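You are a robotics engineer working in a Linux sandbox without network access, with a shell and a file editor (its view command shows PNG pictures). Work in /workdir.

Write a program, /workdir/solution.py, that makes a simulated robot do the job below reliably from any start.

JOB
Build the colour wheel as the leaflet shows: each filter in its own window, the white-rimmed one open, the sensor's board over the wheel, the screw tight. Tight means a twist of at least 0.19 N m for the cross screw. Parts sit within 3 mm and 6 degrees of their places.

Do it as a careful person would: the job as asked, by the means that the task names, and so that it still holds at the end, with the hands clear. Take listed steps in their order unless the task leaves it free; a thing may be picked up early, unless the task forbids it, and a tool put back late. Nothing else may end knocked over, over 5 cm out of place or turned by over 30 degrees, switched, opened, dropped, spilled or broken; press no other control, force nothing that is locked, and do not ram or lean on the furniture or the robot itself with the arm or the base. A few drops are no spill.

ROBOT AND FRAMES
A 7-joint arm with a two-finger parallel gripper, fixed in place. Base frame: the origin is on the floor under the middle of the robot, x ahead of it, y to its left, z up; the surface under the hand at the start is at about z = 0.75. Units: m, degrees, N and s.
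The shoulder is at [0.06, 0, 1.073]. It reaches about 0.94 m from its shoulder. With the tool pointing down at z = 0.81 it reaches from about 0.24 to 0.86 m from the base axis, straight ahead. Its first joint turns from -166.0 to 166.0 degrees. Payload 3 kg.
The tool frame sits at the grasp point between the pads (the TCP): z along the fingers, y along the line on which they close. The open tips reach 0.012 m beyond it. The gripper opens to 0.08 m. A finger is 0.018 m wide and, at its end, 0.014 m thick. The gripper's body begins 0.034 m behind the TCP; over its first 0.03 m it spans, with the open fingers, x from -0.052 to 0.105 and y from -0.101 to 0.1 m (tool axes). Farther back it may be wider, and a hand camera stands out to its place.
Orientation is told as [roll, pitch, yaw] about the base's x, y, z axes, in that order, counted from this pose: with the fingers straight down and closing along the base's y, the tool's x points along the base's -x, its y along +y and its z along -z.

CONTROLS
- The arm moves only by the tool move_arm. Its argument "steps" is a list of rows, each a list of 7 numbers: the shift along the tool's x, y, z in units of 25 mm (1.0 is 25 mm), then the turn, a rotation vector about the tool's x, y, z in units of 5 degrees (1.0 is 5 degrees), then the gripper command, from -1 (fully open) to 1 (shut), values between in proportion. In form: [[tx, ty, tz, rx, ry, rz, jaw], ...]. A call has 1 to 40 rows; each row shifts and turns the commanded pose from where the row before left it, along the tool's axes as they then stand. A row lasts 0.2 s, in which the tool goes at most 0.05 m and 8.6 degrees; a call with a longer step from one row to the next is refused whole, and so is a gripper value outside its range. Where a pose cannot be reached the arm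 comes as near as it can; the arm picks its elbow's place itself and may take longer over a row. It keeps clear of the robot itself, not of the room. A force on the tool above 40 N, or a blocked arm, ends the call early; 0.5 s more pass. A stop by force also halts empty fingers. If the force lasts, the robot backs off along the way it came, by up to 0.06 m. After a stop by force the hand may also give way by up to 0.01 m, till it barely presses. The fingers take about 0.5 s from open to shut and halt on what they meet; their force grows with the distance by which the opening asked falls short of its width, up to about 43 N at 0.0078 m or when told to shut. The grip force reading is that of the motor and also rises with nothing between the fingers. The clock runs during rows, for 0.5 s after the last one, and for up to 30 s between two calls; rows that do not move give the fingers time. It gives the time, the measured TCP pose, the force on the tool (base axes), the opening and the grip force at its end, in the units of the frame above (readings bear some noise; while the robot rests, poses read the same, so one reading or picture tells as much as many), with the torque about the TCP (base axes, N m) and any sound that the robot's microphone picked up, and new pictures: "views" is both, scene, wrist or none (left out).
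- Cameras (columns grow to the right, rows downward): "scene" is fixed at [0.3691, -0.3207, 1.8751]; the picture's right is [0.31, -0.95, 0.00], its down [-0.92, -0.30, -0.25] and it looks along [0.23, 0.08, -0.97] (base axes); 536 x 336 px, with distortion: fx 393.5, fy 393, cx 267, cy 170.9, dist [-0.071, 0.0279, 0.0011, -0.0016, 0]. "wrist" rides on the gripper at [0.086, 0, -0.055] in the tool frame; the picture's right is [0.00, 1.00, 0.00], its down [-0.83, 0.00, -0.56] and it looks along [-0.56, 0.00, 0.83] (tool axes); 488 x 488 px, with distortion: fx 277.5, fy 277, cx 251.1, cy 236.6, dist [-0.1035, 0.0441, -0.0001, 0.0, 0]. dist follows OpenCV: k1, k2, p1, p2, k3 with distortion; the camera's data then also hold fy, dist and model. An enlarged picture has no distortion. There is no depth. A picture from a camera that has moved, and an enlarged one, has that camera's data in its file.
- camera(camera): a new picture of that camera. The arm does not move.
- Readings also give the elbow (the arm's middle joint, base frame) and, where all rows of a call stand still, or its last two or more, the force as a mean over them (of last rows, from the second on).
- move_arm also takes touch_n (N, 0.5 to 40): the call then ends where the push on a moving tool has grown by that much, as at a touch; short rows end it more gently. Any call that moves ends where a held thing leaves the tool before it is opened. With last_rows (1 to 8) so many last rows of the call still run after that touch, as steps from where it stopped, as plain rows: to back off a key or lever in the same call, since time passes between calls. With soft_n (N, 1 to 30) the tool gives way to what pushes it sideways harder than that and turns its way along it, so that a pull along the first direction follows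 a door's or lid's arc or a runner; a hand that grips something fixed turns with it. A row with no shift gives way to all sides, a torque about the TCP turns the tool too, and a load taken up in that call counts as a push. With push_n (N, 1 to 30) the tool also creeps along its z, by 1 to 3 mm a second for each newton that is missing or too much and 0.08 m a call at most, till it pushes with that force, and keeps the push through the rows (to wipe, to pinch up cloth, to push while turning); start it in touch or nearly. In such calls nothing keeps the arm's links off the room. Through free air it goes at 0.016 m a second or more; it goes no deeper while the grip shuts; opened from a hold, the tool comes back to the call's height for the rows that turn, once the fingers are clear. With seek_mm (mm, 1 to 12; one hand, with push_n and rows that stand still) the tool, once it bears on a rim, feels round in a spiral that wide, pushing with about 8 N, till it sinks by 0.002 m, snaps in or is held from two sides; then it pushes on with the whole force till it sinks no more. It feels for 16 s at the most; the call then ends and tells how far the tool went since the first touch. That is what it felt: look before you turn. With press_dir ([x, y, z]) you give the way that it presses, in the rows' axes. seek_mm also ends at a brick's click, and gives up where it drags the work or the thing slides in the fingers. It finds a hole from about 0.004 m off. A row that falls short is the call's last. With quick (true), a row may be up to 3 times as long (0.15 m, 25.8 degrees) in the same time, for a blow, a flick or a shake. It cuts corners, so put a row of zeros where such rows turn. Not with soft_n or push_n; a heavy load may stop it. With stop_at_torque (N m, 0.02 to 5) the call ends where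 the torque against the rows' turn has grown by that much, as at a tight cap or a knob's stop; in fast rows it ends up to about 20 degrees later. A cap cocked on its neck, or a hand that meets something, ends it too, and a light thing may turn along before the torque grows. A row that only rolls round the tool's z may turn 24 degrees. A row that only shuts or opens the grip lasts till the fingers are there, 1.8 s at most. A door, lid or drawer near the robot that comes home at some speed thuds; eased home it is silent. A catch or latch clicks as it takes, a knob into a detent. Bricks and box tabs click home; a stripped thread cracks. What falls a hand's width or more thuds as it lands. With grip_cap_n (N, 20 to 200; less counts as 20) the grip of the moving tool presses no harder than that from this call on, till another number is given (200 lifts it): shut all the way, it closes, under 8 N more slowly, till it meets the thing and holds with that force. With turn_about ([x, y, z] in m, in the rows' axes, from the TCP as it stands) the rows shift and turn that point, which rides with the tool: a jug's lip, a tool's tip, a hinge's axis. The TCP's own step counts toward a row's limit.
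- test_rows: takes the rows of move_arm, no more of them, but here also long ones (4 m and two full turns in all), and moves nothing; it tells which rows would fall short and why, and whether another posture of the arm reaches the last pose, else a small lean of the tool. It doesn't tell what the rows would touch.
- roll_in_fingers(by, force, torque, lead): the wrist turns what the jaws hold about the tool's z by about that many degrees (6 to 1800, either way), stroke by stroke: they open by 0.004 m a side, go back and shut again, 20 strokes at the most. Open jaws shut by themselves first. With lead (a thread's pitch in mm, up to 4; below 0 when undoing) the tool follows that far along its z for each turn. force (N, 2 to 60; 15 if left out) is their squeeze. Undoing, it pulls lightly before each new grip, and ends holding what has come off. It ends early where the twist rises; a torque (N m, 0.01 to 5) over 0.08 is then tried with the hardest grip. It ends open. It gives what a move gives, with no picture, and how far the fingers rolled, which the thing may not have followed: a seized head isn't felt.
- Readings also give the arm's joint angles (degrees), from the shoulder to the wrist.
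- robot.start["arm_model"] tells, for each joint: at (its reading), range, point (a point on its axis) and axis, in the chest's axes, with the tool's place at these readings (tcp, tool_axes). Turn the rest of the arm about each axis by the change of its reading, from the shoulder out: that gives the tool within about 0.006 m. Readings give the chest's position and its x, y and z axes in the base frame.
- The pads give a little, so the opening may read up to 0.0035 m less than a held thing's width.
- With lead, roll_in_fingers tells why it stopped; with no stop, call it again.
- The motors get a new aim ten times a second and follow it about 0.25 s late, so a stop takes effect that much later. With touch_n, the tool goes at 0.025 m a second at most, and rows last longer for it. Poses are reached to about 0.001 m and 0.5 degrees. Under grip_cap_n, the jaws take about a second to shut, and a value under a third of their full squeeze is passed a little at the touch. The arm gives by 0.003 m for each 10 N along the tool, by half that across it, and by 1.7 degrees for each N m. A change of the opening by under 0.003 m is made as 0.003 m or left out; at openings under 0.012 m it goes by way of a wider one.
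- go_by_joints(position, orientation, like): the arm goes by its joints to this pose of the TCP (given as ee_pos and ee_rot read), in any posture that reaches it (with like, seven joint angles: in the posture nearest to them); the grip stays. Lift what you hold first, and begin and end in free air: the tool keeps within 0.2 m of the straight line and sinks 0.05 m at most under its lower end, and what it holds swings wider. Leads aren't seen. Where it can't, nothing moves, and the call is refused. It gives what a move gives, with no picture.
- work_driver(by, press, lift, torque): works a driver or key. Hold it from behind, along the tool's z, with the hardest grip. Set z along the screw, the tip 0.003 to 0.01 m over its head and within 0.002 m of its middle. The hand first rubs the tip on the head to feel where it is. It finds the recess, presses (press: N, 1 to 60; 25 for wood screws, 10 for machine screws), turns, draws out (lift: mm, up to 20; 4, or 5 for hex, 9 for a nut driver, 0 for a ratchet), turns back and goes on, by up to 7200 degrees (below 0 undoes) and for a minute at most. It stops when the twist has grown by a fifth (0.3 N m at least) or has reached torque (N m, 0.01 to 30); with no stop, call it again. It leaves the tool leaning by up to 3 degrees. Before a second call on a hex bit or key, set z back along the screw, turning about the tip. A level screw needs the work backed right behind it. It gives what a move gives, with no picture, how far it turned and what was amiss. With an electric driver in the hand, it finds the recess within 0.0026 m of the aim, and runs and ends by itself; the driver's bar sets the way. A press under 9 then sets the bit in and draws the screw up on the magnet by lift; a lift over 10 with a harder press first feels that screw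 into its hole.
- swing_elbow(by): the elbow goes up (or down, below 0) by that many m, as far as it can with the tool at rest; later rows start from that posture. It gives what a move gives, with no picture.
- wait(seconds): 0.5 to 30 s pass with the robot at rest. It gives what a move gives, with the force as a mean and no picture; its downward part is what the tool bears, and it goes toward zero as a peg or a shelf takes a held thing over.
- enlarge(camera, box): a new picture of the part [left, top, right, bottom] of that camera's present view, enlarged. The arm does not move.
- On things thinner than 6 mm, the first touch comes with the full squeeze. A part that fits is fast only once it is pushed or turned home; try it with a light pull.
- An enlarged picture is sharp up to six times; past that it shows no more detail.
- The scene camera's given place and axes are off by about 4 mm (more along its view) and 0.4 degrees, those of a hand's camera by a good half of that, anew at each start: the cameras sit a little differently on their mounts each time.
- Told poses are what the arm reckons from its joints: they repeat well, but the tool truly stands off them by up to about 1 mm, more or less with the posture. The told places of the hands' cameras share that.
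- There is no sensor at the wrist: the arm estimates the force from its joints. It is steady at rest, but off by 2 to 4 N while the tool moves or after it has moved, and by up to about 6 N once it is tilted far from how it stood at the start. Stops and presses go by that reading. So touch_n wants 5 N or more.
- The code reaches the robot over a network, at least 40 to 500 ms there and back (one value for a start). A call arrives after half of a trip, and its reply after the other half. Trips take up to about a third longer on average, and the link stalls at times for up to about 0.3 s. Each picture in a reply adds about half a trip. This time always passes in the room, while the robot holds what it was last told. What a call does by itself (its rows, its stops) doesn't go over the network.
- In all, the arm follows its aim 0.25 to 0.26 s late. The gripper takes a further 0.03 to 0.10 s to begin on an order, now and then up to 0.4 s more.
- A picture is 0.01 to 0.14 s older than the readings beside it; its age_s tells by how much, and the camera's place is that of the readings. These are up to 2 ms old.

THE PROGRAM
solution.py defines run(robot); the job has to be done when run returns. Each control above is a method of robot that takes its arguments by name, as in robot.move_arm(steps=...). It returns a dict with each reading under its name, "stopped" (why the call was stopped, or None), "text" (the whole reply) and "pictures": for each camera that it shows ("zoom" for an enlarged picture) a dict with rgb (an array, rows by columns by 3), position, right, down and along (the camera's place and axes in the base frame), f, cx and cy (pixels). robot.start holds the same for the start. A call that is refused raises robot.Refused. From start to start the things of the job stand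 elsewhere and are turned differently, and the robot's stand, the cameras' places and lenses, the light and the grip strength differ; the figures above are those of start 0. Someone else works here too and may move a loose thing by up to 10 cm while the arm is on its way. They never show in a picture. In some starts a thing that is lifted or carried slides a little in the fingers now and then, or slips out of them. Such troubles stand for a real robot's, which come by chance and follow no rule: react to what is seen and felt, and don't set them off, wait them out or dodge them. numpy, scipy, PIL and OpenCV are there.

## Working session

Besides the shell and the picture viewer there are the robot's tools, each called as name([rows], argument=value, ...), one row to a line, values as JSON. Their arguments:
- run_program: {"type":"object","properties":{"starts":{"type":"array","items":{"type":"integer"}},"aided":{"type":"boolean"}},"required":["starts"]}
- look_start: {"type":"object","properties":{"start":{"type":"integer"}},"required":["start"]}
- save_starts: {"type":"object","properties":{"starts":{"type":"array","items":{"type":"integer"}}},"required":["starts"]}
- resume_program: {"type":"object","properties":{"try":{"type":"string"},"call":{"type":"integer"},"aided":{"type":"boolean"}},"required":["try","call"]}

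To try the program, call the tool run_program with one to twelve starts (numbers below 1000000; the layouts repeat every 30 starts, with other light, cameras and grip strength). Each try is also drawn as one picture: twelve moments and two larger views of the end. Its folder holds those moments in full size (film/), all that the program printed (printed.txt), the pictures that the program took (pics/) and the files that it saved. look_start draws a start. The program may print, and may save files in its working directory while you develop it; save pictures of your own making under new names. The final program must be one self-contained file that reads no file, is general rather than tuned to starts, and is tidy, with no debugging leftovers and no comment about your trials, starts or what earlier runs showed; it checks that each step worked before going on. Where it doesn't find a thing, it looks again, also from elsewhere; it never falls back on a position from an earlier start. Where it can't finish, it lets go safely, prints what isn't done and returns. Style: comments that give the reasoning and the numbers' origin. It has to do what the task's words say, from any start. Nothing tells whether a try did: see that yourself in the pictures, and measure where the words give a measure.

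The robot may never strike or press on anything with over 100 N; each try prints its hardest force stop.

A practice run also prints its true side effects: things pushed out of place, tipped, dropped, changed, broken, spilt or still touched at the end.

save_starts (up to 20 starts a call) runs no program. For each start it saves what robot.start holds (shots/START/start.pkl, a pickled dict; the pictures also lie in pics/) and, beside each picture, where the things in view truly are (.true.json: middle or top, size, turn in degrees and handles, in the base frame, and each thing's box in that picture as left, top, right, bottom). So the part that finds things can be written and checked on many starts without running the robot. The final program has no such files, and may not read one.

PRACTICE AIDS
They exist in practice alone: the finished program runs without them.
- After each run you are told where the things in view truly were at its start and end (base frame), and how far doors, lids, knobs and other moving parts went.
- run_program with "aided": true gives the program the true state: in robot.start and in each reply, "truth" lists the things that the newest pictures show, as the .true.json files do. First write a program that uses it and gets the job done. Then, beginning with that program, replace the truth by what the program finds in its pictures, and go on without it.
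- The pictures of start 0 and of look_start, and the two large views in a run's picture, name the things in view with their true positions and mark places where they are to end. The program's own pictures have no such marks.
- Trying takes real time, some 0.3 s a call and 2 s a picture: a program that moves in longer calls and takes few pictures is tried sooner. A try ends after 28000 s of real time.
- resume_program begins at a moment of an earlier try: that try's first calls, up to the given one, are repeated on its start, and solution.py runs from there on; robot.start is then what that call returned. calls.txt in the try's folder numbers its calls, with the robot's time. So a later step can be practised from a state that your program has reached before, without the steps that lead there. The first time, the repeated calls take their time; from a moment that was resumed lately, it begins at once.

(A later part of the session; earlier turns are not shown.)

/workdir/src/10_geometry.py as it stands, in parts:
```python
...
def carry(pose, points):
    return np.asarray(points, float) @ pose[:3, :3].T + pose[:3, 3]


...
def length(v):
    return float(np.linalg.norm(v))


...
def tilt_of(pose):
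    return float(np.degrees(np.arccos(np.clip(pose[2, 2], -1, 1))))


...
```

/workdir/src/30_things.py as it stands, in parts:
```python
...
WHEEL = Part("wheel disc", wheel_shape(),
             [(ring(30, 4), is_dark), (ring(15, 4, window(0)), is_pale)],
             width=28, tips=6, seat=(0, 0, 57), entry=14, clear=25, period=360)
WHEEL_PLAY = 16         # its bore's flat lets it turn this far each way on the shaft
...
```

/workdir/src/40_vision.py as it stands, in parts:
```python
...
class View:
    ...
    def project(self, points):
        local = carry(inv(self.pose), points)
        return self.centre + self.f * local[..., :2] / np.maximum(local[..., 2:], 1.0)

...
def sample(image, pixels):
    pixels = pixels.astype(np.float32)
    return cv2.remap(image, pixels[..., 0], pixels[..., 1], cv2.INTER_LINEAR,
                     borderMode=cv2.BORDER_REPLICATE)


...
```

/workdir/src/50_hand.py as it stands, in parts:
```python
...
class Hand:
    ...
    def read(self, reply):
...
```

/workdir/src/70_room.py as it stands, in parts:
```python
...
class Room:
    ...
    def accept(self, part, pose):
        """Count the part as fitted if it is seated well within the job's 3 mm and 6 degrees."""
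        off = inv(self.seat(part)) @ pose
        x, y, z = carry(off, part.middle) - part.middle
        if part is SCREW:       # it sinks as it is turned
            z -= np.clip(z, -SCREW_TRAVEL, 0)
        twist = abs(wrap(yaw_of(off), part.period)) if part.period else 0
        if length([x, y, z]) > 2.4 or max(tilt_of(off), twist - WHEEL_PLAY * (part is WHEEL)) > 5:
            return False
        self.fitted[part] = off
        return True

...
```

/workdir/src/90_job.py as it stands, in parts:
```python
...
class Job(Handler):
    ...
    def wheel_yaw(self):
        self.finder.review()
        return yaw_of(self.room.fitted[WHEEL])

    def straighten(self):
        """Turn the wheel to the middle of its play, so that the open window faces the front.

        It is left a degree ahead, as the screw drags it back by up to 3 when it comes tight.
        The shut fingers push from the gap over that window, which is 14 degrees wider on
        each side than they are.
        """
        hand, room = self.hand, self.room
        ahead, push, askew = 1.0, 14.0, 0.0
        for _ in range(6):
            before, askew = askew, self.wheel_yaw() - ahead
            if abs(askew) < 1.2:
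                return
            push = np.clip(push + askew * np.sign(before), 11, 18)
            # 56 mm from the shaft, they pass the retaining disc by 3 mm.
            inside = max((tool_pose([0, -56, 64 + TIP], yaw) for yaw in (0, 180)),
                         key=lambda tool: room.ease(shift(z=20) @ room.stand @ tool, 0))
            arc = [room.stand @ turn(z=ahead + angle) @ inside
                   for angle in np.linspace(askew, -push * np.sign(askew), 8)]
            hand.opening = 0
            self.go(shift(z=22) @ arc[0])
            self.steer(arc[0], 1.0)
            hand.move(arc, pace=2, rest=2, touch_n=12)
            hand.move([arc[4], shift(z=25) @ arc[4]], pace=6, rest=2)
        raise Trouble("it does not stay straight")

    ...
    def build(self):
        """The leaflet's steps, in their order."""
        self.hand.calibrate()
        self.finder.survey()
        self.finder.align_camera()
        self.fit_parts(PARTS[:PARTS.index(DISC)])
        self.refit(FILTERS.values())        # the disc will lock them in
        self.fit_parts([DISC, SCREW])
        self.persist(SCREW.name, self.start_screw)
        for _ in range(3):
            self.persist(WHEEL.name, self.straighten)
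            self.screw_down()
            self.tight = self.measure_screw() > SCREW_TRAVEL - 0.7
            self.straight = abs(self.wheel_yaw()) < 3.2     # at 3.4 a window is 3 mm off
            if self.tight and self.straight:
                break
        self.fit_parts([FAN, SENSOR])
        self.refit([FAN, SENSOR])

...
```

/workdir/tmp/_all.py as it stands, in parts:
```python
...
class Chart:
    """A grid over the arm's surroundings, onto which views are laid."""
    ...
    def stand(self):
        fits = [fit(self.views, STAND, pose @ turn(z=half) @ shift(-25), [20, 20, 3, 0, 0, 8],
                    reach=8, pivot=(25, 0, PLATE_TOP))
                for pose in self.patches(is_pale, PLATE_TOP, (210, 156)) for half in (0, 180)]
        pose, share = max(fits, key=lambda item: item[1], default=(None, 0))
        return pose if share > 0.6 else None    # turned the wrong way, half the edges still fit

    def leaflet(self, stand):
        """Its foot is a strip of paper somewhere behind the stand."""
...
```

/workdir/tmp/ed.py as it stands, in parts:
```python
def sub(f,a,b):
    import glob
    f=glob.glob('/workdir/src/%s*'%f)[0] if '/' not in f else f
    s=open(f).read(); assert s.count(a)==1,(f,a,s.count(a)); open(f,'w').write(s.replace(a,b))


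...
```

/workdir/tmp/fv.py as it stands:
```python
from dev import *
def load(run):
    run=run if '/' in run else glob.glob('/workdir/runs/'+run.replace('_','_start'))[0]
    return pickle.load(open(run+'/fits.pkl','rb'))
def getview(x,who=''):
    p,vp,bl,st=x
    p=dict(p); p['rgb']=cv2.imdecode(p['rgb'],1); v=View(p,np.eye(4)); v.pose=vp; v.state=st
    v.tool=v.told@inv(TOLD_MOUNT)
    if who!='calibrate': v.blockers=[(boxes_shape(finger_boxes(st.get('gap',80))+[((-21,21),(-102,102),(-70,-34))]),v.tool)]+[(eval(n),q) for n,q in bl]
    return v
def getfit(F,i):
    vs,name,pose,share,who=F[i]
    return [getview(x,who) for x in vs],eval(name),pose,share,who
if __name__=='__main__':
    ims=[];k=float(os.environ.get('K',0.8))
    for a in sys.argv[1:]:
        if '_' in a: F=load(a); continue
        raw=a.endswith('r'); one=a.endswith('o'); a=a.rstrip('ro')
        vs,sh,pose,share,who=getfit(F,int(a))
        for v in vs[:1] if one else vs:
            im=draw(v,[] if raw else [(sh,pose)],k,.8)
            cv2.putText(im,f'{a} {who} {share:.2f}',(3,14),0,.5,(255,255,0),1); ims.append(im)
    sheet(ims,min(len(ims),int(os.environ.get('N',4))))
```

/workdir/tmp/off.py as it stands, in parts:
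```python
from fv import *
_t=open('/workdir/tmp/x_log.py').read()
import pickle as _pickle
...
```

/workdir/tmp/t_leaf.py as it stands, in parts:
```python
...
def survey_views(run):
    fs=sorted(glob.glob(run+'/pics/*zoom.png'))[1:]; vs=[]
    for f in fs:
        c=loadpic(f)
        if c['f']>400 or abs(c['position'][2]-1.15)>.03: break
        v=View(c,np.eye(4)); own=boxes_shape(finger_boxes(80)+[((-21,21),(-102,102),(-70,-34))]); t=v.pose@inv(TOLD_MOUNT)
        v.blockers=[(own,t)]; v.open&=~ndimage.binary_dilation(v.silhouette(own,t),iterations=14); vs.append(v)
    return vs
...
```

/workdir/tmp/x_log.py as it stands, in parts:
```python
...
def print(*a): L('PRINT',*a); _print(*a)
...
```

```bash
cd /workdir && cat > tmp/e.py <<'EOF'
import sys; sys.path.insert(0,'/workdir/tmp')
from ed import *
sub('90','''        ahead, push, askew = 1.0, 14.0, 0.0
        for _ in range(6):
            before, askew = askew, self.wheel_yaw() - ahead
            if abs(askew) < 1.2:''','''        ahead, push, askew = 1.2, 14.0, 0.0
        for tolerance in np.linspace(0.8, 1.4, 7):
            before, askew = askew, self.wheel_yaw() - ahead
            if abs(askew) < tolerance:''')
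sub('90','''abs(self.wheel_yaw()) < 3.2     # at 3.4''','''abs(self.wheel_yaw()) < 2.9     # at 3.4''')
sub('70','''        if length([x, y, z]) > 2.4 or max(tilt_of(off), twist - WHEEL_PLAY * (part is WHEEL)) > 5:
            return False''','''        twist -= WHEEL_PLAY * (part is WHEEL)
        if length([x, y, 0.8 * z]) > 2.4 or max(tilt_of(off), twist) > 5:   # z is seen worst
            return False''')
EOF
python3 tmp/e.py; cat src/10_geometry.py | sed -n '28,200p'; cat src/20_shape.py src/30_things.py
```

```text
def nudge(six):
    return shift(*six[:3]) @ turn(*six[3:])


def inv(pose):
    out = np.eye(4)
    out[:3, :3] = pose[:3, :3].T
    out[:3, 3] = -pose[:3, :3].T @ pose[:3, 3]
    return out


def as_six(pose):
    """Shift and rotation vector of a pose: the inverse of nudge."""
    return np.r_[pose[:3, 3], Rotation.from_matrix(pose[:3, :3]).as_rotvec(degrees=True)]


def carry(pose, points):
    return np.asarray(points, float) @ pose[:3, :3].T + pose[:3, 3]


def unit(v):
    return v / np.maximum(np.linalg.norm(v, axis=-1, keepdims=True), 1e-9)


def length(v):
    return float(np.linalg.norm(v))


def wrap(angle, period=360.0):
    return (angle + period / 2) % period - period / 2


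def bearing(v):
    return float(np.degrees(np.arctan2(v[1], v[0])))


def heading(angle):
    return np.array([np.cos(np.radians(angle)), np.sin(np.radians(angle)), 0.0])


def yaw_of(pose):
    return bearing(pose[:3, 0])


def tilt_of(pose):
    return float(np.degrees(np.arccos(np.clip(pose[2, 2], -1, 1))))


def upright(x, y, z, yaw=0.0):
    return shift(x, y, z) @ turn(z=yaw)


# ----------------------------------------------------------------------------
# Shapes: the edges that a thing shows to a camera.
# ----------------------------------------------------------------------------

class Shape:
    """Sampled edges of a thing, and the solids that can hide them."""

    def __init__(self, step):
        self.step = step
        self.points = np.zeros((0, 3))
        self.tangents = np.zeros((0, 3))
        self.rounds = []
        self.prisms = []
        self.flanks = []        # cones and cylinders, whose outline depends on the viewpoint
        self.hulls = []         # the corners of each solid

    def _add(self, points, tangents):
        self.points = np.vstack([self.points, points])
        self.tangents = np.vstack([self.tangents, tangents])
        return self

    def line(self, a, b):
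        a, b = np.array(a, float), np.array(b, float)
        n = max(1, int(length(b - a) / self.step))
        along = (np.arange(n)[:, None] + 0.5) / n
        return self._add(a + along * (b - a), np.tile(unit(b - a), (n, 1)))

    def circle(self, r, z, at=(0, 0), arc=(0, 360)):
        a = np.linspace(*np.radians(arc), max(14, int(2 * np.pi * r / self.step)), endpoint=False)
        return self._add(np.c_[at[0] + r * np.cos(a), at[1] + r * np.sin(a), z + 0 * a],
                         np.c_[-np.sin(a), np.cos(a), 0 * a])

    def loop(self, corners, z):
        for a, b in zip(corners, np.roll(corners, -1, axis=0)):
            self.line([*a, z], [*b, z])
        return self

    def cylinder(self, r, z0, z1, at=(0, 0), bores=(), top=True, foot=True, flare=0.0):
        """An upright cylinder, wider at its top by the flare. A bore is a radius and a place."""
        at = np.array(at, float)
        self.rounds.append((at, min(r, r + flare), bores, z0, z1))
        self.flanks.append((at, r, flare / (z1 - z0), z0, z1))
        self.hulls.append(np.array([[*(at + radius * heading(a)[:2]), z] for a in range(0, 360, 20)
                                    for radius, z in ((r, z0), (r + flare, z1))]))
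        if top:
            self.circle(r + flare, z1, at)
        if foot:
            self.circle(r, z0, at)
        return self

    def prism(self, corners, z0, z1, top=True, foot=True, sides=True):
        """A convex outline, given anticlockwise, drawn up from z0 to z1."""
        corners = np.array(corners, float)
        side = unit(np.roll(corners, -1, axis=0) - corners)
        normals = np.c_[side[:, 1], -side[:, 0]]
        self.prisms.append((normals, (normals * corners).sum(1), z0, z1))
        self.hulls.append(np.array([[*corner, z] for corner in corners for z in (z0, z1)]))
        if top:
            self.loop(corners, z1)
        if foot:
            self.loop(corners, z0)
        for corner in corners if sides else []:
            self.line([*corner, z0], [*corner, z1])
        return self

    def bounds(self):
        """The corners of a box round all the solids."""
        corners = np.vstack(self.hulls)
        return np.array(list(itertools.product(*zip(corners.min(0), corners.max(0)))))

    def hides(self, points, eye, skin=0.08):
        """Which points lie behind a solid, as seen from the eye.

        The solids are shrunk by the skin, so that no edge hides itself.
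        """
        ray = unit(eye - points)
        ray = np.where(np.abs(ray) < 1e-6, 1e-6, ray)
        hidden = np.zeros(len(points), bool)

        def between(z0, z1):
            t = (np.array([[z0 + skin], [z1 - skin]]) - points[:, 2]) / ray[:, 2]
            return np.maximum(t.min(0), 0), t.max(0)

        def within(at, r):
            d, v = points[:, :2] - at, ray[:, :2]
            a, b = (v * v).sum(1), (d * v).sum(1)
            root = np.sqrt(np.maximum(b * b - a * ((d * d).sum(1) - r * r), 0))
            return (-b - root) / a, (-b + root) / a

        for at, r, bores, z0, z1 in self.rounds:
            (near, far), (enter, leave) = between(z0, z1), within(at, r - skin)
            near, far = np.maximum(near, enter), np.minimum(far, leave)
            hit = near < far
            for bore, middle in bores:
                enter, leave = within(middle, bore + skin)
                hit &= (near < enter) | (far > leave)
            hidden |= hit
        for normals, offsets, z0, z1 in self.prisms:
            near, far = between(z0, z1)
            rate = ray[:, :2] @ normals.T
            t = (offsets - skin - points[:, :2] @ normals.T) / np.where(rate == 0, 1e-9, rate)
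            hidden |= (np.maximum(near, np.where(rate < 0, t, -np.inf).max(1))
                       < np.minimum(far, np.where(rate >= 0, t, np.inf).min(1)))
        return hidden

    def edges(self, eye):
        """All edge points and tangents, with the flanks of the cylinders."""
        points, tangents = [self.points], [self.tangents]
        for at, r, slope, z0, z1 in self.flanks:
            d = eye[:2] - at
            cos = (r + slope * (eye[2] - z0)) / max(length(d), 1e-6)
            n = max(1, int(1.5 * (z1 - z0) / self.step))
            up = (z1 - z0) * (np.arange(n)[:, None] + 0.5) / n
            for side in (-1, 1) if abs(cos) < 1 else ():
                out = heading(bearing(d) + side * np.degrees(np.arccos(cos)))
                points.append([*at, z0] + r * out + up * (UP + slope * out))
                tangents.append(np.tile(unit(UP + slope * out), (n, 1)))
        return np.vstack(points), np.vstack(tangents)

    def distance(self, points):
        """How far each point is from the solids, at least; below zero inside them."""
        xy, z = points[:, :2], points[:, 2]
        solids = [(np.hypot(*(xy - at).T) - r, z0, z1) for at, r, _, z0, z1 in self.rounds]
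        solids += [((normals @ xy.T - offsets[:, None]).max(0), z0, z1)
                   for normals, offsets, z0, z1 in self.prisms]
        return np.min([np.maximum(aside, np.maximum(z0 - z, z - z1))
                       for aside, z0, z1 in solids], axis=0)


def rectangle(x0, x1, y0, y1, cut=0.0):
    """Corners of a rectangle, anticlockwise, with its corners cut off if asked."""
    if not cut:
        return [(x0, y0), (x1, y0), (x1, y1), (x0, y1)]
    return [(x0 + cut, y0), (x1 - cut, y0), (x1, y0 + cut), (x1, y1 - cut),
            (x1 - cut, y1), (x0 + cut, y1), (x0, y1 - cut), (x0, y0 + cut)]


def ring(r, z, at=(0, 0)):
    """Twelve points on a level circle."""
    return np.array([r * heading(a) + [*at, z] for a in range(15, 360, 30)])


def boxes_shape(boxes):
    shape = Shape(5.0)
    for x, y, z in boxes:
        shape.prism(rectangle(*x, *y), *z, top=False, sides=False)
    return shape


def boxes_cloud(boxes, spacing):
    """Points on the boxes' faces."""
    clouds = []
    for ranges in boxes:
        ticks = [np.linspace(a, b, int((b - a) / spacing) + 2) for a, b in ranges]
        points = np.stack(np.meshgrid(*ticks), -1).reshape(-1, 3)
        clouds.append(points[((points == points[0]) | (points == points[-1])).any(1)])
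    return np.vstack(clouds)


# ----------------------------------------------------------------------------
# The things of the job. Their sizes were measured with the hand camera. Each
# has its origin under its middle, on the face that it stands on.
# ----------------------------------------------------------------------------

TABLE = 750.0

# The stand's frame: origin on the table under the shaft, x to the right and y
# to the back as in the leaflet's view from above.
PLATE_TOP, FLAT_TOP, SHAFT_TOP, PIN_TOP = 45.0, 71.0, 82.0, 53.0
PLATE = rectangle(-80, 130, -78, 78, 8)
PINS = [(85, -14), (85, -2), (87, 34), (119, 66)]
WINDOW_CIRCLE = 50.0
# Anticlockwise from the white-rimmed window, as the leaflet has them.
COLOURS = ["red", "orange", "yellow", "green", "teal", "blue", "purple", "pink"]


def window(k):
    """Middle of the wheel's k-th window; the white-rimmed one, 0, faces the shaft's flat."""
    return WINDOW_CIRCLE * heading(-90 + 40 * k)[:2]


def stand_shape():
    shape = Shape(2.5).prism(PLATE, PLATE_TOP - 3, PLATE_TOP, sides=False)
    shape.step = 1.2
    shape.circle(12, PLATE_TOP, window(0))
    for at in [(120, -67), (-70, -67), (-70, 67), (55, 67)]:
        shape.cylinder(4.2, PLATE_TOP, PLATE_TOP + 1.8, at, foot=False)
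    for at in PINS:
        shape.cylinder(1.52, PLATE_TOP, PIN_TOP - 0.7, at)
    shape.cylinder(6.9, PLATE_TOP, FLAT_TOP, top=False, foot=False)
    shape.cylinder(4.15, FLAT_TOP, SHAFT_TOP - 0.4, foot=False).circle(2.7, SHAFT_TOP)
    return shape


def wheel_shape():
    bores = [(12.3, window(k)) for k in range(9)]
    shape = Shape(2.0).cylinder(69, 0, 4, bores=bores).circle(17.05, 4.1, window(0))
    for r, at in bores:
        shape.circle(r, 3.1, at).circle(r, 1.0, at)
    shape.step = 1.0
    shape.cylinder(14, 4.6, 14.5).cylinder(13.5, 14.5, 15, foot=False)
    return shape.circle(7.3, 15, arc=(-45, 225)).line([-4.5, -5.4, 15], [4.5, -5.4, 15])


def spacer_shape():
    shape = Shape(0.9).cylinder(12, 0.5, 11.5, bores=[(7.8, (0, 0))])
    shape.cylinder(11.5, 11.5, 12, bores=[(8.3, (0, 0))], foot=False)
    return shape.circle(8.3, 12).circle(7.3, 11).circle(7.3, 1)


def filter_shape():
    return Shape(0.9).cylinder(14, 6, 15.5).cylinder(12, 1.2, 6, top=False).circle(11.15, 16)


def fan_shape():
    shape = Shape(1.2).prism(rectangle(-20.5, 20.5, -20.5, 20.5, 2), 0, 15, foot=True)
    for at in rectangle(-16, 16, -16, 16):
        shape.circle(2.1, 15, at)
    return shape.circle(17.3, 15).circle(7, 14.5)


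def sensor_shape():
    """The origin is between its two pin holes; the board overhangs towards -x."""
    shape = Shape(0.9).prism(rectangle(-9, 9, -12, 12, 2), 0, 10.4, top=False, foot=True)
    shape.prism(rectangle(-8.85, 8.85, -11.9, 11.9), 10.4, 21.8, top=False, foot=True)
    shape.prism(rectangle(-18.25, 8.95, -12, 12), 21.8, 23.6, foot=True)
    shape.prism(rectangle(0, 6.05, -8, 8), 23.6, 27.9, foot=True)
    return shape.prism(rectangle(-17.6, -12.65, -3, 3), 23.6, 25, foot=True)


def driver_shape(rough=False):
    """The origin is its tip. The handle's six-sided middle has no outline of exact width."""
    shape = Shape(1.0).cylinder(1, 0, 5, flare=2, top=False, foot=False)
    shape.cylinder(3, 5, 88, top=False, foot=False).cylinder(12.3, 91, 110, flare=-1.2, top=False)
    if rough:
        shape.cylinder(11.1, 110, 138, flare=3.6, top=False, foot=False)
        shape.cylinder(14.7, 138, 175, top=False, foot=False)
    else:
        shape.prism(ring(15, 0)[:, :2], 125, 177, top=False, foot=False, sides=False)
    return shape.cylinder(12.6, 185, 189.3, flare=-1.1, foot=False)


def box(x, y, z):
    return Shape(3.0).prism(rectangle(-x / 2, x / 2, -y / 2, y / 2), 0, z, foot=True)


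STAND = stand_shape()
# The board with its two bolted tabs, and the space between it and the plate.
FOOT = (Shape(3.0).prism(rectangle(-90, 140, -85, 85), 0, 10).prism(PLATE, 10, PLATE_TOP - 3)
        .prism(rectangle(-112, 162, -12, 12), 0, 3)
        .cylinder(5, 3, 6, (-102, 0)).cylinder(5, 3, 6, (152, 0)))
HOLDER = Shape(1.5).prism(rectangle(-26, 26, -20, 20, 2), 0, 16, sides=False).circle(2.85, 16)
BLOCK = box(105, 70, 70).circle(5.3, 70)
BLOCK_WITH_DRIVER = box(105, 70, 70).cylinder(14, 95, 196)
BIN = box(260, 170, 110)
LEAFLET = Shape(5.0).prism(rectangle(-210, 210, 0, 323), -30, 0, foot=False, sides=False)
LEAFLET_SLOPE = shift(z=3.5) @ turn(x=60)


def hsv(rgb):
    """Hue in degrees, saturation and value from 0 to 1."""
    rgb = np.asarray(rgb, np.float32) / 255
    out = cv2.cvtColor(rgb.reshape(1, -1, 3), cv2.COLOR_RGB2HSV).reshape(rgb.shape)
    return out[..., 0], out[..., 1], out[..., 2]


def coloured(middle, spread, least, most=1.0):
    """A test for a range of hue and of saturation."""
    return lambda hue, saturation, value: ((np.abs(wrap(hue - middle)) < spread) & (value > 0.06)
                                           & (saturation > least) & (saturation <= most))


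def is_pale(hue, saturation, value):
    # Glare makes the green table pale too, so greenish things must be nearly grey.
    return (saturation < np.where(np.abs(hue - 155) < 45, 0.17, 0.33)) & (value > 0.2)


def is_dark(hue, saturation, value):
    return (value < 0.15) | ((value < 0.45) & (saturation < 0.3))


is_table = coloured(155, 35, 0.2)
is_bin = coloured(227, 20, 0.5)
is_wood = coloured(26, 16, 0.35)
is_brass = coloured(45, 18, 0.35)
is_board = coloured(140, 35, 0.25)
FILTER_TESTS = {"red": coloured(1, 12, 0.64), "orange": coloured(27, 13, 0.5),
                "yellow": coloured(54, 14, 0.5), "green": coloured(125, 20, 0.45),
                "teal": coloured(180, 17, 0.55), "blue": coloured(227, 20, 0.5),
                "purple": coloured(275, 22, 0.45), "pink": coloured(333, 22, 0.25, 0.66)}


class Part:
    """A part: how it looks, where it is gripped and where it goes.

    paint: points on it, each group with the test that its colour passes.
    width, tips: it is gripped across this width (along its y), with the
        fingertips this high above its foot.
    seat: its place in the stand's frame.
    entry, clear: how far above the seat it can first catch on something, and
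        from where on it is free to move sideways.
    period: the turn after which it fits again; 0 if it is round.
    faces: the turn after which it can be gripped again; 0 if it is round there.
    """

    def __init__(self, name, shape, paint, width, tips, seat, entry, clear, period=0, faces=0):
        self.name, self.shape, self.paint = name, shape, paint
        self.width, self.tips, self.period, self.faces = width, tips, period, faces
        self.seat, self.entry, self.clear = shift(*seat), entry, clear
        self.turns = [turn(z=yaw) for yaw in range(0, 360, period or 10)]
        self.corners = np.vstack(shape.hulls)
        self.cloud = boxes_cloud([shape.bounds[[0, -1]].T], 10)
        self.height = self.corners[:, 2].max()
        self.radius = np.hypot(*self.corners[:, :2].T).max()
        self.middle = UP * max(self.height / 2, tips - 25)      # of its bulk
        self.extent = np.hypot(self.radius, self.middle[2])
        # The diameter of a disc as large as the part looks from some 20 degrees aside.
        area = cv2.contourArea(cv2.convexHull(self.corners[:, :2].astype(np.float32)))
        self.size = np.sqrt(4 / np.pi * (area + 0.35 * self.height * np.sqrt(area)))


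SPACER = Part("shaft spacer", spacer_shape(), [(ring(10, 12), is_pale)],
              width=24, tips=2.5, seat=(0, 0, PLATE_TOP), entry=26, clear=37)
WHEEL = Part("wheel disc", wheel_shape(),
             [(ring(30, 4), is_dark), (ring(15, 4, window(0)), is_pale)],
             width=28, tips=6, seat=(0, 0, 57), entry=14, clear=25, period=360)
WHEEL_PLAY = 16         # its bore's flat lets it turn this far each way on the shaft
FILTER_SKIN = np.vstack([ring(7, 15.6), ring(12.5, 16), ring(13, 12)])
FILTERS = {colour: Part(colour + " filter", filter_shape(), [(FILTER_SKIN, FILTER_TESTS[colour])],
                        width=28, tips=7.5, seat=(*window(k + 1), 55), entry=6, clear=17)
           for k, colour in enumerate(COLOURS)}
DISC = Part("retaining disc",
            Shape(1.2).cylinder(38.5, 0, 1.5).cylinder(12, 1.7, 11)
            .cylinder(11.5, 11, 11.5, foot=False).circle(4.45, 11.5),
            [(ring(27, 1.5), is_pale), (ring(8, 11.5), is_brass)],
            width=24, tips=3.5, seat=(0, 0, 72), entry=10, clear=10)
HEAD = 14.0             # from the screw's tip to the underside of its head
SCREW_TRAVEL = 5.8      # from where its thread takes to where its head bears on the disc
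SCREW = Part("cross screw",
             Shape(0.4).cylinder(5.45, HEAD, 16.9).cylinder(2.96, 1.35, HEAD, top=False)
             .circle(4.36, 18),
             [(ring(3.8, 18), is_pale)],
             width=11, tips=12, seat=(0, 0, 75.3), entry=6.7, clear=9)
FAN = Part("cooling fan", fan_shape(), [(ring(19, 15), is_dark), (ring(4, 15), is_pale)],
           width=41, tips=3.5, seat=(103, 50, PLATE_TOP), entry=8, clear=8, period=90, faces=90)
SENSOR = Part("home sensor", sensor_shape(),
              [(ring(1.5, 28, (3, 0)), is_pale), (ring(2.5, 23.6, (-9, 0)), is_board)],
              width=24, tips=8, seat=(85, -8, PLATE_TOP), entry=8, clear=8, period=360, faces=90)
# It stands square in its block, with two of its handle's flats along the block.
DRIVER = Part("screwdriver", driver_shape(), [(ring(8, 190), is_wood)],
              width=28, tips=155, seat=(0, 0, 6), entry=64, clear=64, faces=60)
ROUGH_DRIVER = driver_shape(rough=True)
BLADES, SHANK = 10.0, 3.0       # the length of its pointed tip, and its radius behind that
# The holes in which it stands by itself: what they are in, their radius, bottom and mouth.
SOCKETS = {BLOCK: ("tool block", 4.7, 6.0, 70.0), HOLDER: ("screw holder", 2.8, 8.0, 16.0)}
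# The leaflet's steps 2 to 8.
PARTS = [SPACER, WHEEL,
         *(FILTERS[colour] for colour in ("green", "yellow", "orange", "red")),
         *(FILTERS[colour] for colour in ("pink", "purple", "blue", "teal")),
         DISC, SCREW, FAN, SENSOR]
```

```bash
cd /workdir && cat src/40_vision.py | sed -n '1,129p;176,230p'; cat src/60_survey.py
```

```text
# ----------------------------------------------------------------------------
# Pictures, and fitting shapes to them.
# ----------------------------------------------------------------------------

def told_pose(picture):
    """The camera's pose as told: x right, y down, z along the view."""
    pose = shift(*(1000 * np.asarray(picture["position"])))
    u, _, vt = np.linalg.svd(np.c_[picture["right"], picture["down"], picture["along"]])
    pose[:3, :3] = u @ vt
    return pose


class View:
    """An enlarged picture (these have no distortion) with its camera."""

    def __init__(self, picture, correction):
        self.told = told_pose(picture)
        self.pose = self.told @ correction
        self.f = picture["f"]
        self.centre = np.array([picture["cx"], picture["cy"]])
        self.rgb = np.asarray(picture["rgb"], np.uint8)
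        self.size = np.array(self.rgb.shape[1::-1])
        # The root lifts edges among dark things to the weight of bright ones.
        self.tone = 16 * np.sqrt(self.rgb.astype(np.float32) + 8)
        self.blockers = []          # (shape, pose) of what stands in the way
        self.open = np.pad(np.ones(self.size[::-1] - 4, bool), 2)   # pixels that show the room
        self._blurred = {}

    @property
    def eye(self):
        return self.pose[:3, 3]

    def project(self, points):
        local = carry(inv(self.pose), points)
        return self.centre + self.f * local[..., :2] / np.maximum(local[..., 2:], 1.0)

    def on_plane(self, pixels, z):
        flat = (np.asarray(pixels, float) - self.centre) / self.f
        ray = flat @ self.pose[:3, :2].T + self.pose[:3, 2]
        return self.eye + ray * (z - self.eye[2]) / np.minimum(ray[..., 2:], -1e-3)

    def scale(self, point):
        """Pixels per mm at a point."""
        return self.f / max(1.0, (point - self.eye) @ self.pose[:3, 2])

    def blurred(self, sigma):
        sigma = round(sigma, 1)
        if sigma not in self._blurred:
            self._blurred[sigma] = cv2.GaussianBlur(self.tone, (0, 0), sigma)
        return self._blurred[sigma]

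    def shows(self, points, own=None):
        """Which points are in the picture, and behind nothing but their own shape."""
        pixels = self.project(points)
        seen = ((pixels > 4) & (pixels < self.size - 5)).all(1)
        for shape, pose in self.blockers:
            if shape is own or not seen.any():
                continue
            frame = self.project(carry(pose, shape.bounds))
            near = seen & ((pixels > frame.min(0) - 9) & (pixels < frame.max(0) + 9)).all(1)
            if near.any():
                back = inv(pose)
                seen[near] = ~shape.hides(carry(back, points[near]), carry(back, self.eye), -0.4)
        return seen

    def outline(self, shape, pose):
        """Visible edge points in the shape's frame, their pixels and the normals there."""
        eye = carry(inv(pose), self.eye)
        points, tangents = shape.edges(eye)
        keep = ~shape.hides(points, eye) & self.shows(carry(pose, points), shape)
        points, tangents = points[keep], tangents[keep]
        pixels = self.project(carry(pose, points))
        along = self.project(carry(pose, points + 0.05 * tangents)) - pixels
        # An edge seen end on has no direction in the picture.
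        keep = np.linalg.norm(along, axis=1) > 0.0125 * self.scale(pose[:3, 3])
        along = unit(along[keep])
        return points[keep], pixels[keep], np.c_[-along[:, 1], along[:, 0]]

    def silhouette(self, shape, pose):
        mask = np.zeros(self.open.shape, np.uint8)
        for corners in shape.hulls:
            pixels = self.project(carry(pose, corners)).clip(-9000, 9000)
            cv2.fillConvexPoly(mask, cv2.convexHull((8 * pixels).astype(np.int32)), 1, shift=3)
        return mask.view(bool)

    def colour(self, points, glossy):
        """The median colour at the points.

        Glare bleaches glossy things, so only the most saturated fifth of their points counts,
        but for those of another hue, which belong to something in front.
        """
        colours = sample(cv2.blur(self.rgb, (3, 3)), self.project(points)[None])[0]
        hue, saturation, _ = hsv(colours)
        saturation *= np.abs(wrap(hue - hsv(colours.mean(0))[0])) < 25
        return np.median(colours[saturation >= np.percentile(saturation, 80 * glossy)], axis=0)

    def edge_field(self, sigma):
        """Edge directions as doubled angles, so that dark to light equals light to dark."""
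        dx, dy = (cv2.Sobel(self.blurred(sigma), cv2.CV_32F, *order) * sigma / 8
                  for order in ((1, 0), (0, 1)))
        strength = (dx * dx + dy * dy).mean(2)
        field = np.dstack([(dx * dx - dy * dy).mean(2), 2 * (dx * dy).mean(2)])
        return field / ((strength + 16) ** 0.8)[..., None]      # faint edges count nearly as much


def sample(image, pixels):
    pixels = pixels.astype(np.float32)
    return cv2.remap(image, pixels[..., 0], pixels[..., 1], cv2.INTER_LINEAR,
                     borderMode=cv2.BORDER_REPLICATE)


def find_edges(view, pixels, normals, reach):
    """Offset of the best edge along each normal (pixels) and its weight, 0 to 1."""
    sigma = max(0.8, reach / 6)
    step = sigma / 2
    offsets = step * np.arange(-int(reach / step) - 3, int(reach / step) + 4)
    line = pixels[:, None] + offsets[None, :, None] * normals[:, None]
    aside = 1.3 * sigma * np.c_[normals[:, 1], -normals[:, 0]][:, None]
    profile = sum(sample(view.blurred(sigma), line + k * aside) for k in (-1, 0, 1)) / 3
    slope = np.sqrt(((profile[:, 4:] - profile[:, :-4]) ** 2).mean(2))
    before, here, after, offsets = slope[:, :-2], slope[:, 1:-1], slope[:, 2:], offsets[3:-3]
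    peak = (here >= before) & (here > after)
    best = (peak * np.sqrt(here) * np.exp(-(offsets / reach) ** 2)).argmax(1)
    a, b, c, peak = (v[np.arange(len(best)), best] for v in (before, here, after, peak))
    fine = np.clip(0.5 * (a - c) / np.minimum(a - 2 * b + c, -1e-6), -1, 1)
    # Grain makes steps of up to about 2 tone values; real edges make 5 and more.
    return offsets[best] + step * fine, peak * np.clip((b - 1.5) / 5, 0, 1)




def best_fit(views, shape, guesses, *settings, **named):
    return max((fit(views, shape, guess, *settings, **named) for guess in guesses),
               key=lambda item: item[1], default=(None, 0.0))


def search(views, shape, poses, offsets, step, count=3):
    """Try the poses at all the offsets, which lie `step` mm apart, and give the best.

    A pose scores by how well the pictures' edges run along the shape's own.
    """
    middle = carry(poses[0], shape.points.mean(0))
    fields = [view.edge_field(max(0.8, 0.5 * step * view.scale(middle))) for view in views]
    scored = []
    for pose in poses:
        score, seen = np.zeros(len(offsets)), 0
        for view, field in zip(views, fields):
            points, _, normals = view.outline(shape, pose)
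            if len(points) < 20:
                continue
            some = np.linspace(0, len(points) - 1, min(len(points), 200 // len(views))).astype(int)
            local = carry(inv(view.pose) @ pose, points[some])
            x, y, z = (np.float32(local.T[:, None])
                       + np.float32((offsets @ view.pose[:3, :3]).T[..., None]))
            zoom = np.float32(view.f) / np.maximum(z, 5)
            met = cv2.remap(field, x * zoom + np.float32(view.centre[0]),
                            y * zoom + np.float32(view.centre[1]), cv2.INTER_LINEAR)
            nx, ny = normals[some].T
            wanted = np.float32(np.c_[nx * nx - ny * ny, 2 * nx * ny]).ravel()
            score += met.reshape(len(offsets), -1) @ wanted * len(points) / len(some)
            seen += len(points)
        for _ in range(min(count, 3, len(offsets)) if seen else 0):
            best = score.argmax()
            scored.append((score[best] / seen, shift(*offsets[best]) @ pose))
            score[np.linalg.norm(offsets - offsets[best], axis=1) < 2.5 * step] = -np.inf
    return [pose for _, pose in sorted(scored, key=lambda item: -item[0])[:count]]


def grid(span, step, axes=np.eye(3)[:2]):
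    """Offsets of up to `span` along each of the axes."""
    ticks = step * np.arange(-int(span / step), int(span / step) + 1)
    return np.array(list(itertools.product(ticks, repeat=len(axes)))) @ axes


# ----------------------------------------------------------------------------
# Finding things on the table.
# ----------------------------------------------------------------------------

HALF_HEIGHT = 9.0       # of a typical part


def table_bearings(picture, shoulder):
    """Between which directions from the shoulder the green table lies within reach."""
    angles, radii = np.meshgrid(np.arange(-140, 141, 2.0), np.arange(400, 881, 20.0))
    points = np.stack([shoulder[0] + radii * np.cos(np.radians(angles)),
                       shoulder[1] + radii * np.sin(np.radians(angles)), TABLE + 0 * radii], -1)
    view = View(picture, np.eye(4))     # the lens's slight distortion does not matter here
    green = is_table(*hsv(sample(cv2.blur(view.rgb, (3, 3)), view.project(points))))
    green &= view.shows(points.reshape(-1, 3)).reshape(green.shape)
    if green.sum() < 100:
        return -110.0, 110.0
    return tuple(np.percentile(angles[green], [6, 94]))


class Chart:
    """A grid over the arm's surroundings, onto which views are laid."""

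    CELL = 4.0

    def __init__(self, views):
        self.views = views
        eyes = np.array([view.eye[:2] for view in views])
        low, high = eyes.min(0) - 500, eyes.max(0) + 500
        self.xy = np.stack(np.meshgrid(np.arange(low[0], high[0], self.CELL),
                                       np.arange(low[1], high[1], self.CELL)), -1)

    def share(self, test, height):
        """For each cell at that height, the share of the views in which its colour passes."""
        points = np.dstack([self.xy, np.full(self.xy.shape[:2], TABLE + height)])
        votes = np.zeros((*self.xy.shape[:2], 2), np.float32)
        for view in self.views:
            marks = np.dstack([test(*hsv(view.rgb)) & view.open, view.open]).astype(np.float32)
            votes += sample(marks, view.project(points).clip(-9, 9999))
        return votes[..., 0] / np.maximum(votes[..., 1], 0.5)

    def patches(self, test, height, size, allowed=None, yaws=range(0, 180, 5), count=3):
        """The best places for a rectangle of a colour that has other colours round it."""
        share = self.share(test, height)
        rim = 16
        n = int((np.hypot(*size) / 2 + 1.5 * rim) / self.CELL)
        offsets = self.CELL * np.stack(np.meshgrid(*[np.arange(-n, n + 1)] * 2), -1)
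        best, best_yaw = np.full(share.shape, -1.0), np.zeros(share.shape)
        for yaw in yaws:
            outside = (np.abs(offsets @ turn(z=yaw)[:2, :2]) - np.array(size) / 2).max(-1)
            inner, ring = outside < 0, (outside >= 0) & (outside < rim)
            score = cv2.filter2D(share, -1, inner / inner.sum() - ring / ring.sum())
            best_yaw[score > best] = yaw
            best = np.maximum(best, score)
        if allowed is not None:
            best[~allowed(self.xy)] = -1
        found = []
        while len(found) < count and best.max() > 0.15:
            cell = np.unravel_index(best.argmax(), best.shape)
            found.append(upright(*self.xy[cell], TABLE, best_yaw[cell]))
            best[np.linalg.norm(self.xy - self.xy[cell], axis=-1) < max(size) / 2] = -1
        return found

    def table(self):
        """The outline of the table's top, as far as it was seen."""
        green = ndimage.binary_opening(self.share(is_table, 0) > 0.6, iterations=4)
        labels, _ = ndimage.label(green)
        sizes = np.bincount(labels[green], minlength=2)
        large = green & (sizes[labels] > 0.2 * sizes.max())
        return cv2.convexHull(self.xy[large].astype(np.float32))

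    def stand(self):
        fits = [fit(self.views, STAND, pose @ turn(z=half) @ shift(-25), [20, 20, 3, 0, 0, 8],
                    reach=8, pivot=(25, 0, PLATE_TOP))
                for pose in self.patches(is_pale, PLATE_TOP, (210, 156)) for half in (0, 180)]
        pose, share = max(fits, key=lambda item: item[1], default=(None, 0))
        return pose if share > 0.6 else None    # turned the wrong way, half the edges still fit

    def leaflet(self, stand):
        """Its foot is a strip of paper somewhere behind the stand."""
        def behind(xy):
            return (np.abs((xy - stand[:2, 3]) @ stand[:2, :2] - [25, 280]) < [300, 170]).all(-1)

        def is_paper(*colour):
            return is_pale(*colour) | ~(is_table(*colour) | is_bin(*colour))

        def on_table(guesses):
            return best_fit(self.views, LEAFLET, guesses, [15, 15, 0, 0, 0, 3], 8, level=True)[0]

        for foot in self.patches(is_paper, 12, (420, 30), behind,
                                 yaw_of(stand) + np.arange(-30, 31, 2.0), count=1):
            pose = on_table([foot @ shift(y=y) @ LEAFLET_SLOPE for y in (-30, -22, -14)])
            return on_table(search(self.views, LEAFLET, [pose], grid(40, 4, pose[None, :3, 0]), 4))
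        return None

    def solid(self, shape, test):
        """Where a tall thing of one colour stands: its silhouette covers that colour best."""
        gains = [(2.0 * test(*hsv(view.rgb)) - 1) * view.open for view in self.views]
        size = np.ptp(shape.hulls[0], axis=0)

        def cover(x, y, arc):       # the yaw is counted in mm along the thing's end
            pose = upright(x, y, TABLE, np.degrees(2 * arc / size[0]))
            return sum(gain[view.silhouette(shape, pose)].sum()
                       for view, gain in zip(self.views, gains)
                       if carry(inv(view.pose) @ pose, shape.hulls[0])[:, 2].min() > 100), pose

        def climb(place, steps):
            best = cover(*place)
            for step in steps:
                moving = True
                while moving:
                    moving = False
                    for move in step * np.vstack([np.eye(3), -np.eye(3)]):
                        trial = cover(*(place + move))
                        if trial[0] > best[0]:
                            best, place, moving = trial, place + move, True
            return *best, place

        starts = [climb(np.r_[pose[:2, 3], np.radians(yaw) * size[0] / 2], [30, 12])
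                  for pose in self.patches(test, size[2] / 2, size[:2], yaws=range(0, 180, 30),
                                           count=4) for yaw in (0, 60, 120)]
        if not starts:
            return None
        score, pose, _ = climb(max(starts, key=lambda item: item[0])[2], [6, 3, 1.5])
        return pose if score > 0 else None


def painted(view, part, pose):
    """Whether the part's colours are seen where they would be at that pose."""
    glossy = part in FILTERS.values()       # and of one colour all over
    for points, test in part.paint:
        facing = glossy | ~part.shape.hides(points, carry(inv(pose), view.eye))
        points = carry(pose, points)
        points = points[facing & view.shows(points, part.shape)]
        if len(points) >= 3 and not test(*hsv(view.colour(points, glossy))):
            return False
    return True


def by_white_rim(view, pose):
    """The wheel's pose, turned by whole windows: they differ by the white rim alone."""
    def brightness(turned):
        return hsv(view.colour(carry(turned, WHEEL.paint[1][0]), False))[2]

    return max((pose @ turn(z=40 * k) for k in range(9)), key=brightness)


def orientations(part, tilts):
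    """All the ways round that a part can lie at these tilts, about 15 degrees apart."""
    for tilt in tilts:
        count = max(1, round(24 * np.sin(np.radians(tilt))))
        for way, spin in itertools.product(range(count), range(0, part.period or 1, 15)):
            yield turn(*(tilt * heading(360 * way / count))) @ turn(z=spin)


def find_fallen(views, part, middle):
    """The pose of a part that lies any way round with its middle about there, or None."""
    shape = ROUGH_DRIVER if part is DRIVER else part.shape
    slack = [4, 4, 4, 15, 15, 15 if part.period else 0]

    def best_of(at, turns, span, step, count):
        poses = [at @ turned @ shift(*-part.middle) for turned in turns]
        guesses = search(views, shape, poses, grid(span, step, np.eye(3)), step, count)
        return best_fit(views, shape, guesses, slack, 1.5 * step, part.middle)

    def merit(pose):
        """How well the views agree with a pose; their own errors are some 0.3 mm each."""
        showing = [view for view in views
                   if view.shows(carry(pose, shape.points), shape).mean() > 0.3]
        if len(showing) < 2 or carry(pose, part.corners)[:, 2].min() < TABLE - 4:
            return 0
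        share = np.mean([fit([view], shape, pose, [0.3] * 5 + [0], 0.6, part.middle)[1]
                         for view in showing])
        if 2 * sum(painted(view, part, pose) for view in showing) < len(showing):
            share -= 1 if part in FILTERS.values() else 0.08    # filters differ by colour alone
        return share - tilt_of(pose) / 1800     # upside down it has fewer edges, and fits easily

    # Each search steps by about what the part's edges move between two of its turns.
    coarse, fine, found = max(1.4, part.extent / 10), max(0.5, part.extent / 60), []
    for tilts in ((0, 15), range(30, 151, 15), (165, 180)):
        pose, share = best_of(shift(*middle), orientations(part, tilts), 9 + part.extent / 5,
                              coarse, 4 + 2 * len(tilts))
        if share > 0.3:
            pose = by_white_rim(views[1], pose) if part is WHEEL else pose
            found += [pose, best_of(pose @ shift(*part.middle), [turn(*by) for by in grid(4, 1)],
                                    2 * fine, fine, 4)[0]]
    pose = max(found, key=merit, default=None)
    if pose is None or merit(pose) < 0.5:
        return None
    if part is SPACER and tilt_of(pose) > 90:       # it is the same either way up
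        return pose @ shift(z=part.height) @ turn(x=180)
    return pose


class Blob:
    """Something small that lies about: the spot under it, its width and its pixels' colours."""

    def __init__(self, place, size, colours, range_):
        self.place, self.size, self.range = place, size, range_
        self.colours = hsv(colours)
        # No part is higher than 30 mm, and the wide ones no higher than 16.
        self.shape = Shape(99).cylinder(size / 2, 0, 30 if size < 65 else 16)

    def unlike(self, part):
        """About 0 if the blob has the part's size and colours, 1 and more if it hasn't."""
        share = np.mean(part.paint[0][1](*self.colours))
        if part is SENSOR:      # its black body tells it from the green filter
            dark, board = is_dark(*self.colours), is_board(*self.colours)
            share = min(2 * np.mean(dark), np.mean(dark | board))
        return 2 * abs(np.log(self.size / part.size)) + 3 * max(0.0, 0.5 - share)


def all_pixels(view):
    return np.stack(np.meshgrid(*map(np.arange, view.size)), -1)


def log_colours(rgb):
    """In logarithms a shadow shifts all three channels alike and leaves the tint as it was."""
    return np.log(cv2.GaussianBlur(rgb.astype(np.float32), (0, 0), 0.8) + 10)


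def gather_blobs(view, odd, known=()):
    """Join odd pixels into blobs, which rest on the table or on the known things."""
    odd = ndimage.binary_opening(odd, np.ones((2, 2)))
    labels, count = ndimage.label(ndimage.binary_fill_holes(
        ndimage.binary_closing(odd, iterations=2)))
    blobs = []
    for label in range(1, count + 1):
        inside = labels == label
        if (inside & odd).sum() <= 8:
            continue
        # Follow the line of sight down to half a part's height above what it meets. Where it
        # passes close by an edge before that, the thing may as well lie on that edge.
        pixel = all_pixels(view)[inside].mean(0)
        sight = view.on_plane(pixel, np.arange(TABLE + 110, TABLE - 2, -1)[:, None])
        room = np.min([sight[:, 2] - TABLE,
                       *(shape.distance(carry(inv(pose), sight)) for shape, pose in known)], axis=0)
        first, last = np.argmax(room <= HALF_HEIGHT), np.argmax(room <= 0) - int(HALF_HEIGHT)
        for middle in sight[[first, last] if last - first > 10 else [first]]:
            slant = unit(middle - view.eye) @ view.pose[:3, 2]
            size = 2 * np.sqrt(inside.sum() * slant / np.pi) / view.scale(middle)
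            if 6 < size < 180:
                blobs.append(Blob(middle - HALF_HEIGHT * UP, size, view.rgb[inside & odd],
                                  length(middle - view.eye)))
    return blobs


def find_changes(before, view, known):
    """What differs between two views from one place, by more than a pixel's shift would make."""
    source = before.project(view.on_plane(all_pixels(view), TABLE + PLATE_TOP))
    old, new = sample(log_colours(before.rgb), source), log_colours(view.rgb)
    both = view.open & (sample(before.open.astype(np.uint8), source) > 0)
    new -= np.median((new - old)[both], axis=0)
    change = np.maximum(new - cv2.dilate(old, None), cv2.erode(old, None) - new).max(2)
    return gather_blobs(view, both & (change > 0.14), known)


def find_blobs(view, table, known):
    """What differs from the table in a view, leaving out the known things."""
    ground = view.on_plane(all_pixels(view), TABLE).reshape(-1, 3)
    top = Shape(1e3).prism(table[:, 0], 0, 2 * TABLE)
    free = view.open & (top.distance(ground) < -4).reshape(view.open.shape)
    for shape, pose in known:
        if carry(inv(view.pose) @ pose, np.vstack(shape.hulls))[:, 2].max() > 50:
            free &= ~ndimage.binary_dilation(view.silhouette(shape, pose), iterations=3)
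    green = free & is_table(*hsv(view.rgb))
    if green.sum() < 500:
        return []
    logs = log_colours(view.rgb)
    backdrop = np.median(logs[green], axis=0)
    for _ in range(2):
        change = logs - backdrop
        light = change.mean(2)
        odd = (np.linalg.norm(change - light[..., None], axis=2) > 0.13) | (light > 0.4)
        odd |= light < -0.75
        bare = (green & ~ndimage.binary_dilation(odd, iterations=2)).astype(np.float32)
        backdrop = backdrop + (cv2.blur(change * bare[..., None], (61, 61))
                               / (cv2.blur(bare, (61, 61))[..., None] + 0.02))
    return gather_blobs(view, odd & free)
```

```bash
cd /workdir && ls runs | sed 's/.*start//' | awk '{print $1%30}' | sort -n | uniq | tr '\n' ' '; echo; ls runs/042_start84 | head -12; ls runs/042_start84/pics | head -6; cat tmp/t_leaf.py | head -30; grep -m1 " survey " runs/042_start84/log.txt | cut -c1-300; grep -c . tmp/off.py; cat tmp/off.py | head -20
```

```text
0 1 2 3 4 5 6 7 8 9 10 11 12 13 14 15 16 17 18 19 20 21 22 23 24 26 29 
calls.txt
film
film.png
fits.pkl
log.txt
pics
printed.txt
solution.py
state_108.pkl
state_121.pkl
state_132.pkl
state_150.pkl
000_scene.json
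000_scene.png
000_wrist.json
000_wrist.png
001_zoom.json
001_zoom.png
from dev import *
def survey_views(run):
    fs=sorted(glob.glob(run+'/pics/*zoom.png'))[1:]; vs=[]
    for f in fs:
        c=loadpic(f)
        if c['f']>400 or abs(c['position'][2]-1.15)>.03: break
        v=View(c,np.eye(4)); own=boxes_shape(finger_boxes(80)+[((-21,21),(-102,102),(-70,-34))]); t=v.pose@inv(TOLD_MOUNT)
        v.blockers=[(own,t)]; v.open&=~ndimage.binary_dilation(v.silhouette(own,t),iterations=14); vs.append(v)
    return vs
def runs():
    d={}
    for r in sorted(glob.glob('/workdir/runs/*_start*')):
        if os.path.exists(r+'/log.txt') and ' survey ->' in open(r+'/log.txt').read(9000) and len(survey_views(r))>=6: d[int(r.split('start')[1])]=r
    return d
if __name__=='__main__':
  D={}
  for n,run in runs().items():
    vs=survey_views(run); ch=Chart(vs); S=ch.stand(); lf=ch.leaflet(S); D[n]=(run,S)
    o=inv(S)@lf@inv(LEAFLET_SLOPE)
    print(n,n%30,'mid',carry(lf,[0,161,0])[:2].round(),'yaw %.0f'%yaw_of(lf),'rel',o[:3,3].round(),'share %.2f'%fit(vs,LEAFLET,lf,[1,1,1,.2,.2,.2],3)[1])
  pickle.dump(D,open('surv.pkl','wb'))
  27.8 c21 survey -> None [627.08 -147.55 750.06 0.00 0.00 -89.81] [880.26 -131.65 753.50 49.16 -42.43 -73.50] [783.09 -492.58 750.00 0.00 0.00 81.85] [984.59 -602.08 750.00 0.00 0.00 84.62] [696.09 -358.08 750.00 0.00 0.00 95.00] [783.09 -492.58 756.00 0.00 0.00 81.85] blob(461 327 d28) blob(574 -3
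14
from fv import *
_t=open('/workdir/tmp/x_log.py').read()
import pickle as _pickle
_ST={}
exec(_t[_t.index('def _names'):_t.index('def _mark')])
class Fake: pass
def state(f): return load_state(Fake(),f.replace('_','_start',1))
_gi=Grip.__init__
def _ginit(s,part,*a,**k): _gi(s,part,*a,**k); s.n=[int(x) for x in a]
Grip.__init__=_ginit
def grips(job,part,pose,n=4):
    import time; t=time.time(); r=job.room; G=r.any_grips(part,pose)
    for g in G[:n]: print(g.n,'rate %.1f %.1f'%r.rate(part,pose,g),'clear %.1f'%r.clearance(pose@g.tool,g.opening),'swing %.0f'%length(swing_of(pose@g.tool)),'overlap',g.overlap)
    print(len(G),'%.0fs'%(time.time()-t)); return G
```

```bash
cd /workdir/tmp && cat > t_leaf3.py <<'EOF'
from t_leaf import *
import sys
best={}
for r in sorted(glob.glob('/workdir/runs/*_start*')):
    if os.path.exists(r+'/log.txt') and ' survey ->' in open(r+'/log.txt').read(9000): best.setdefault(int(r.split('start')[1])%30,[]).append(r)
tiles=[]
for k in sorted(best):
  if len(sys.argv)>1 and str(k) not in sys.argv[1:]: continue
  for r in best[k][::-1]:
    vs=survey_views(r)
    if len(vs)<6: continue
    ch=Chart(vs); S=ch.stand(); lf=ch.leaflet(S)
    xs,ys=np.meshgrid(np.linspace(-210,210,312),np.linspace(323,0,240))
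    P=carry(lf,np.stack([xs,ys,0*xs],-1).reshape(-1,3)).reshape(240,312,3)
    v=max(vs,key=lambda v:sample(v.open.astype(np.uint8),v.project(P).clip(-9,9999)).sum())
    t=sample(v.rgb,v.project(P)).copy(); cv2.putText(t,str(k),(3,18),0,.6,(255,0,0),2); tiles.append(t); break
print(len(tiles))
n=min(5,len(tiles))
while len(tiles)%n: tiles.append(tiles[0]*0)
im=np.vstack([np.hstack(tiles[i:i+n]) for i in range(0,len(tiles),n)])
cv2.imwrite('a.png',im[...,::-1])
EOF
python3 t_leaf3.py
```

```text
27
```

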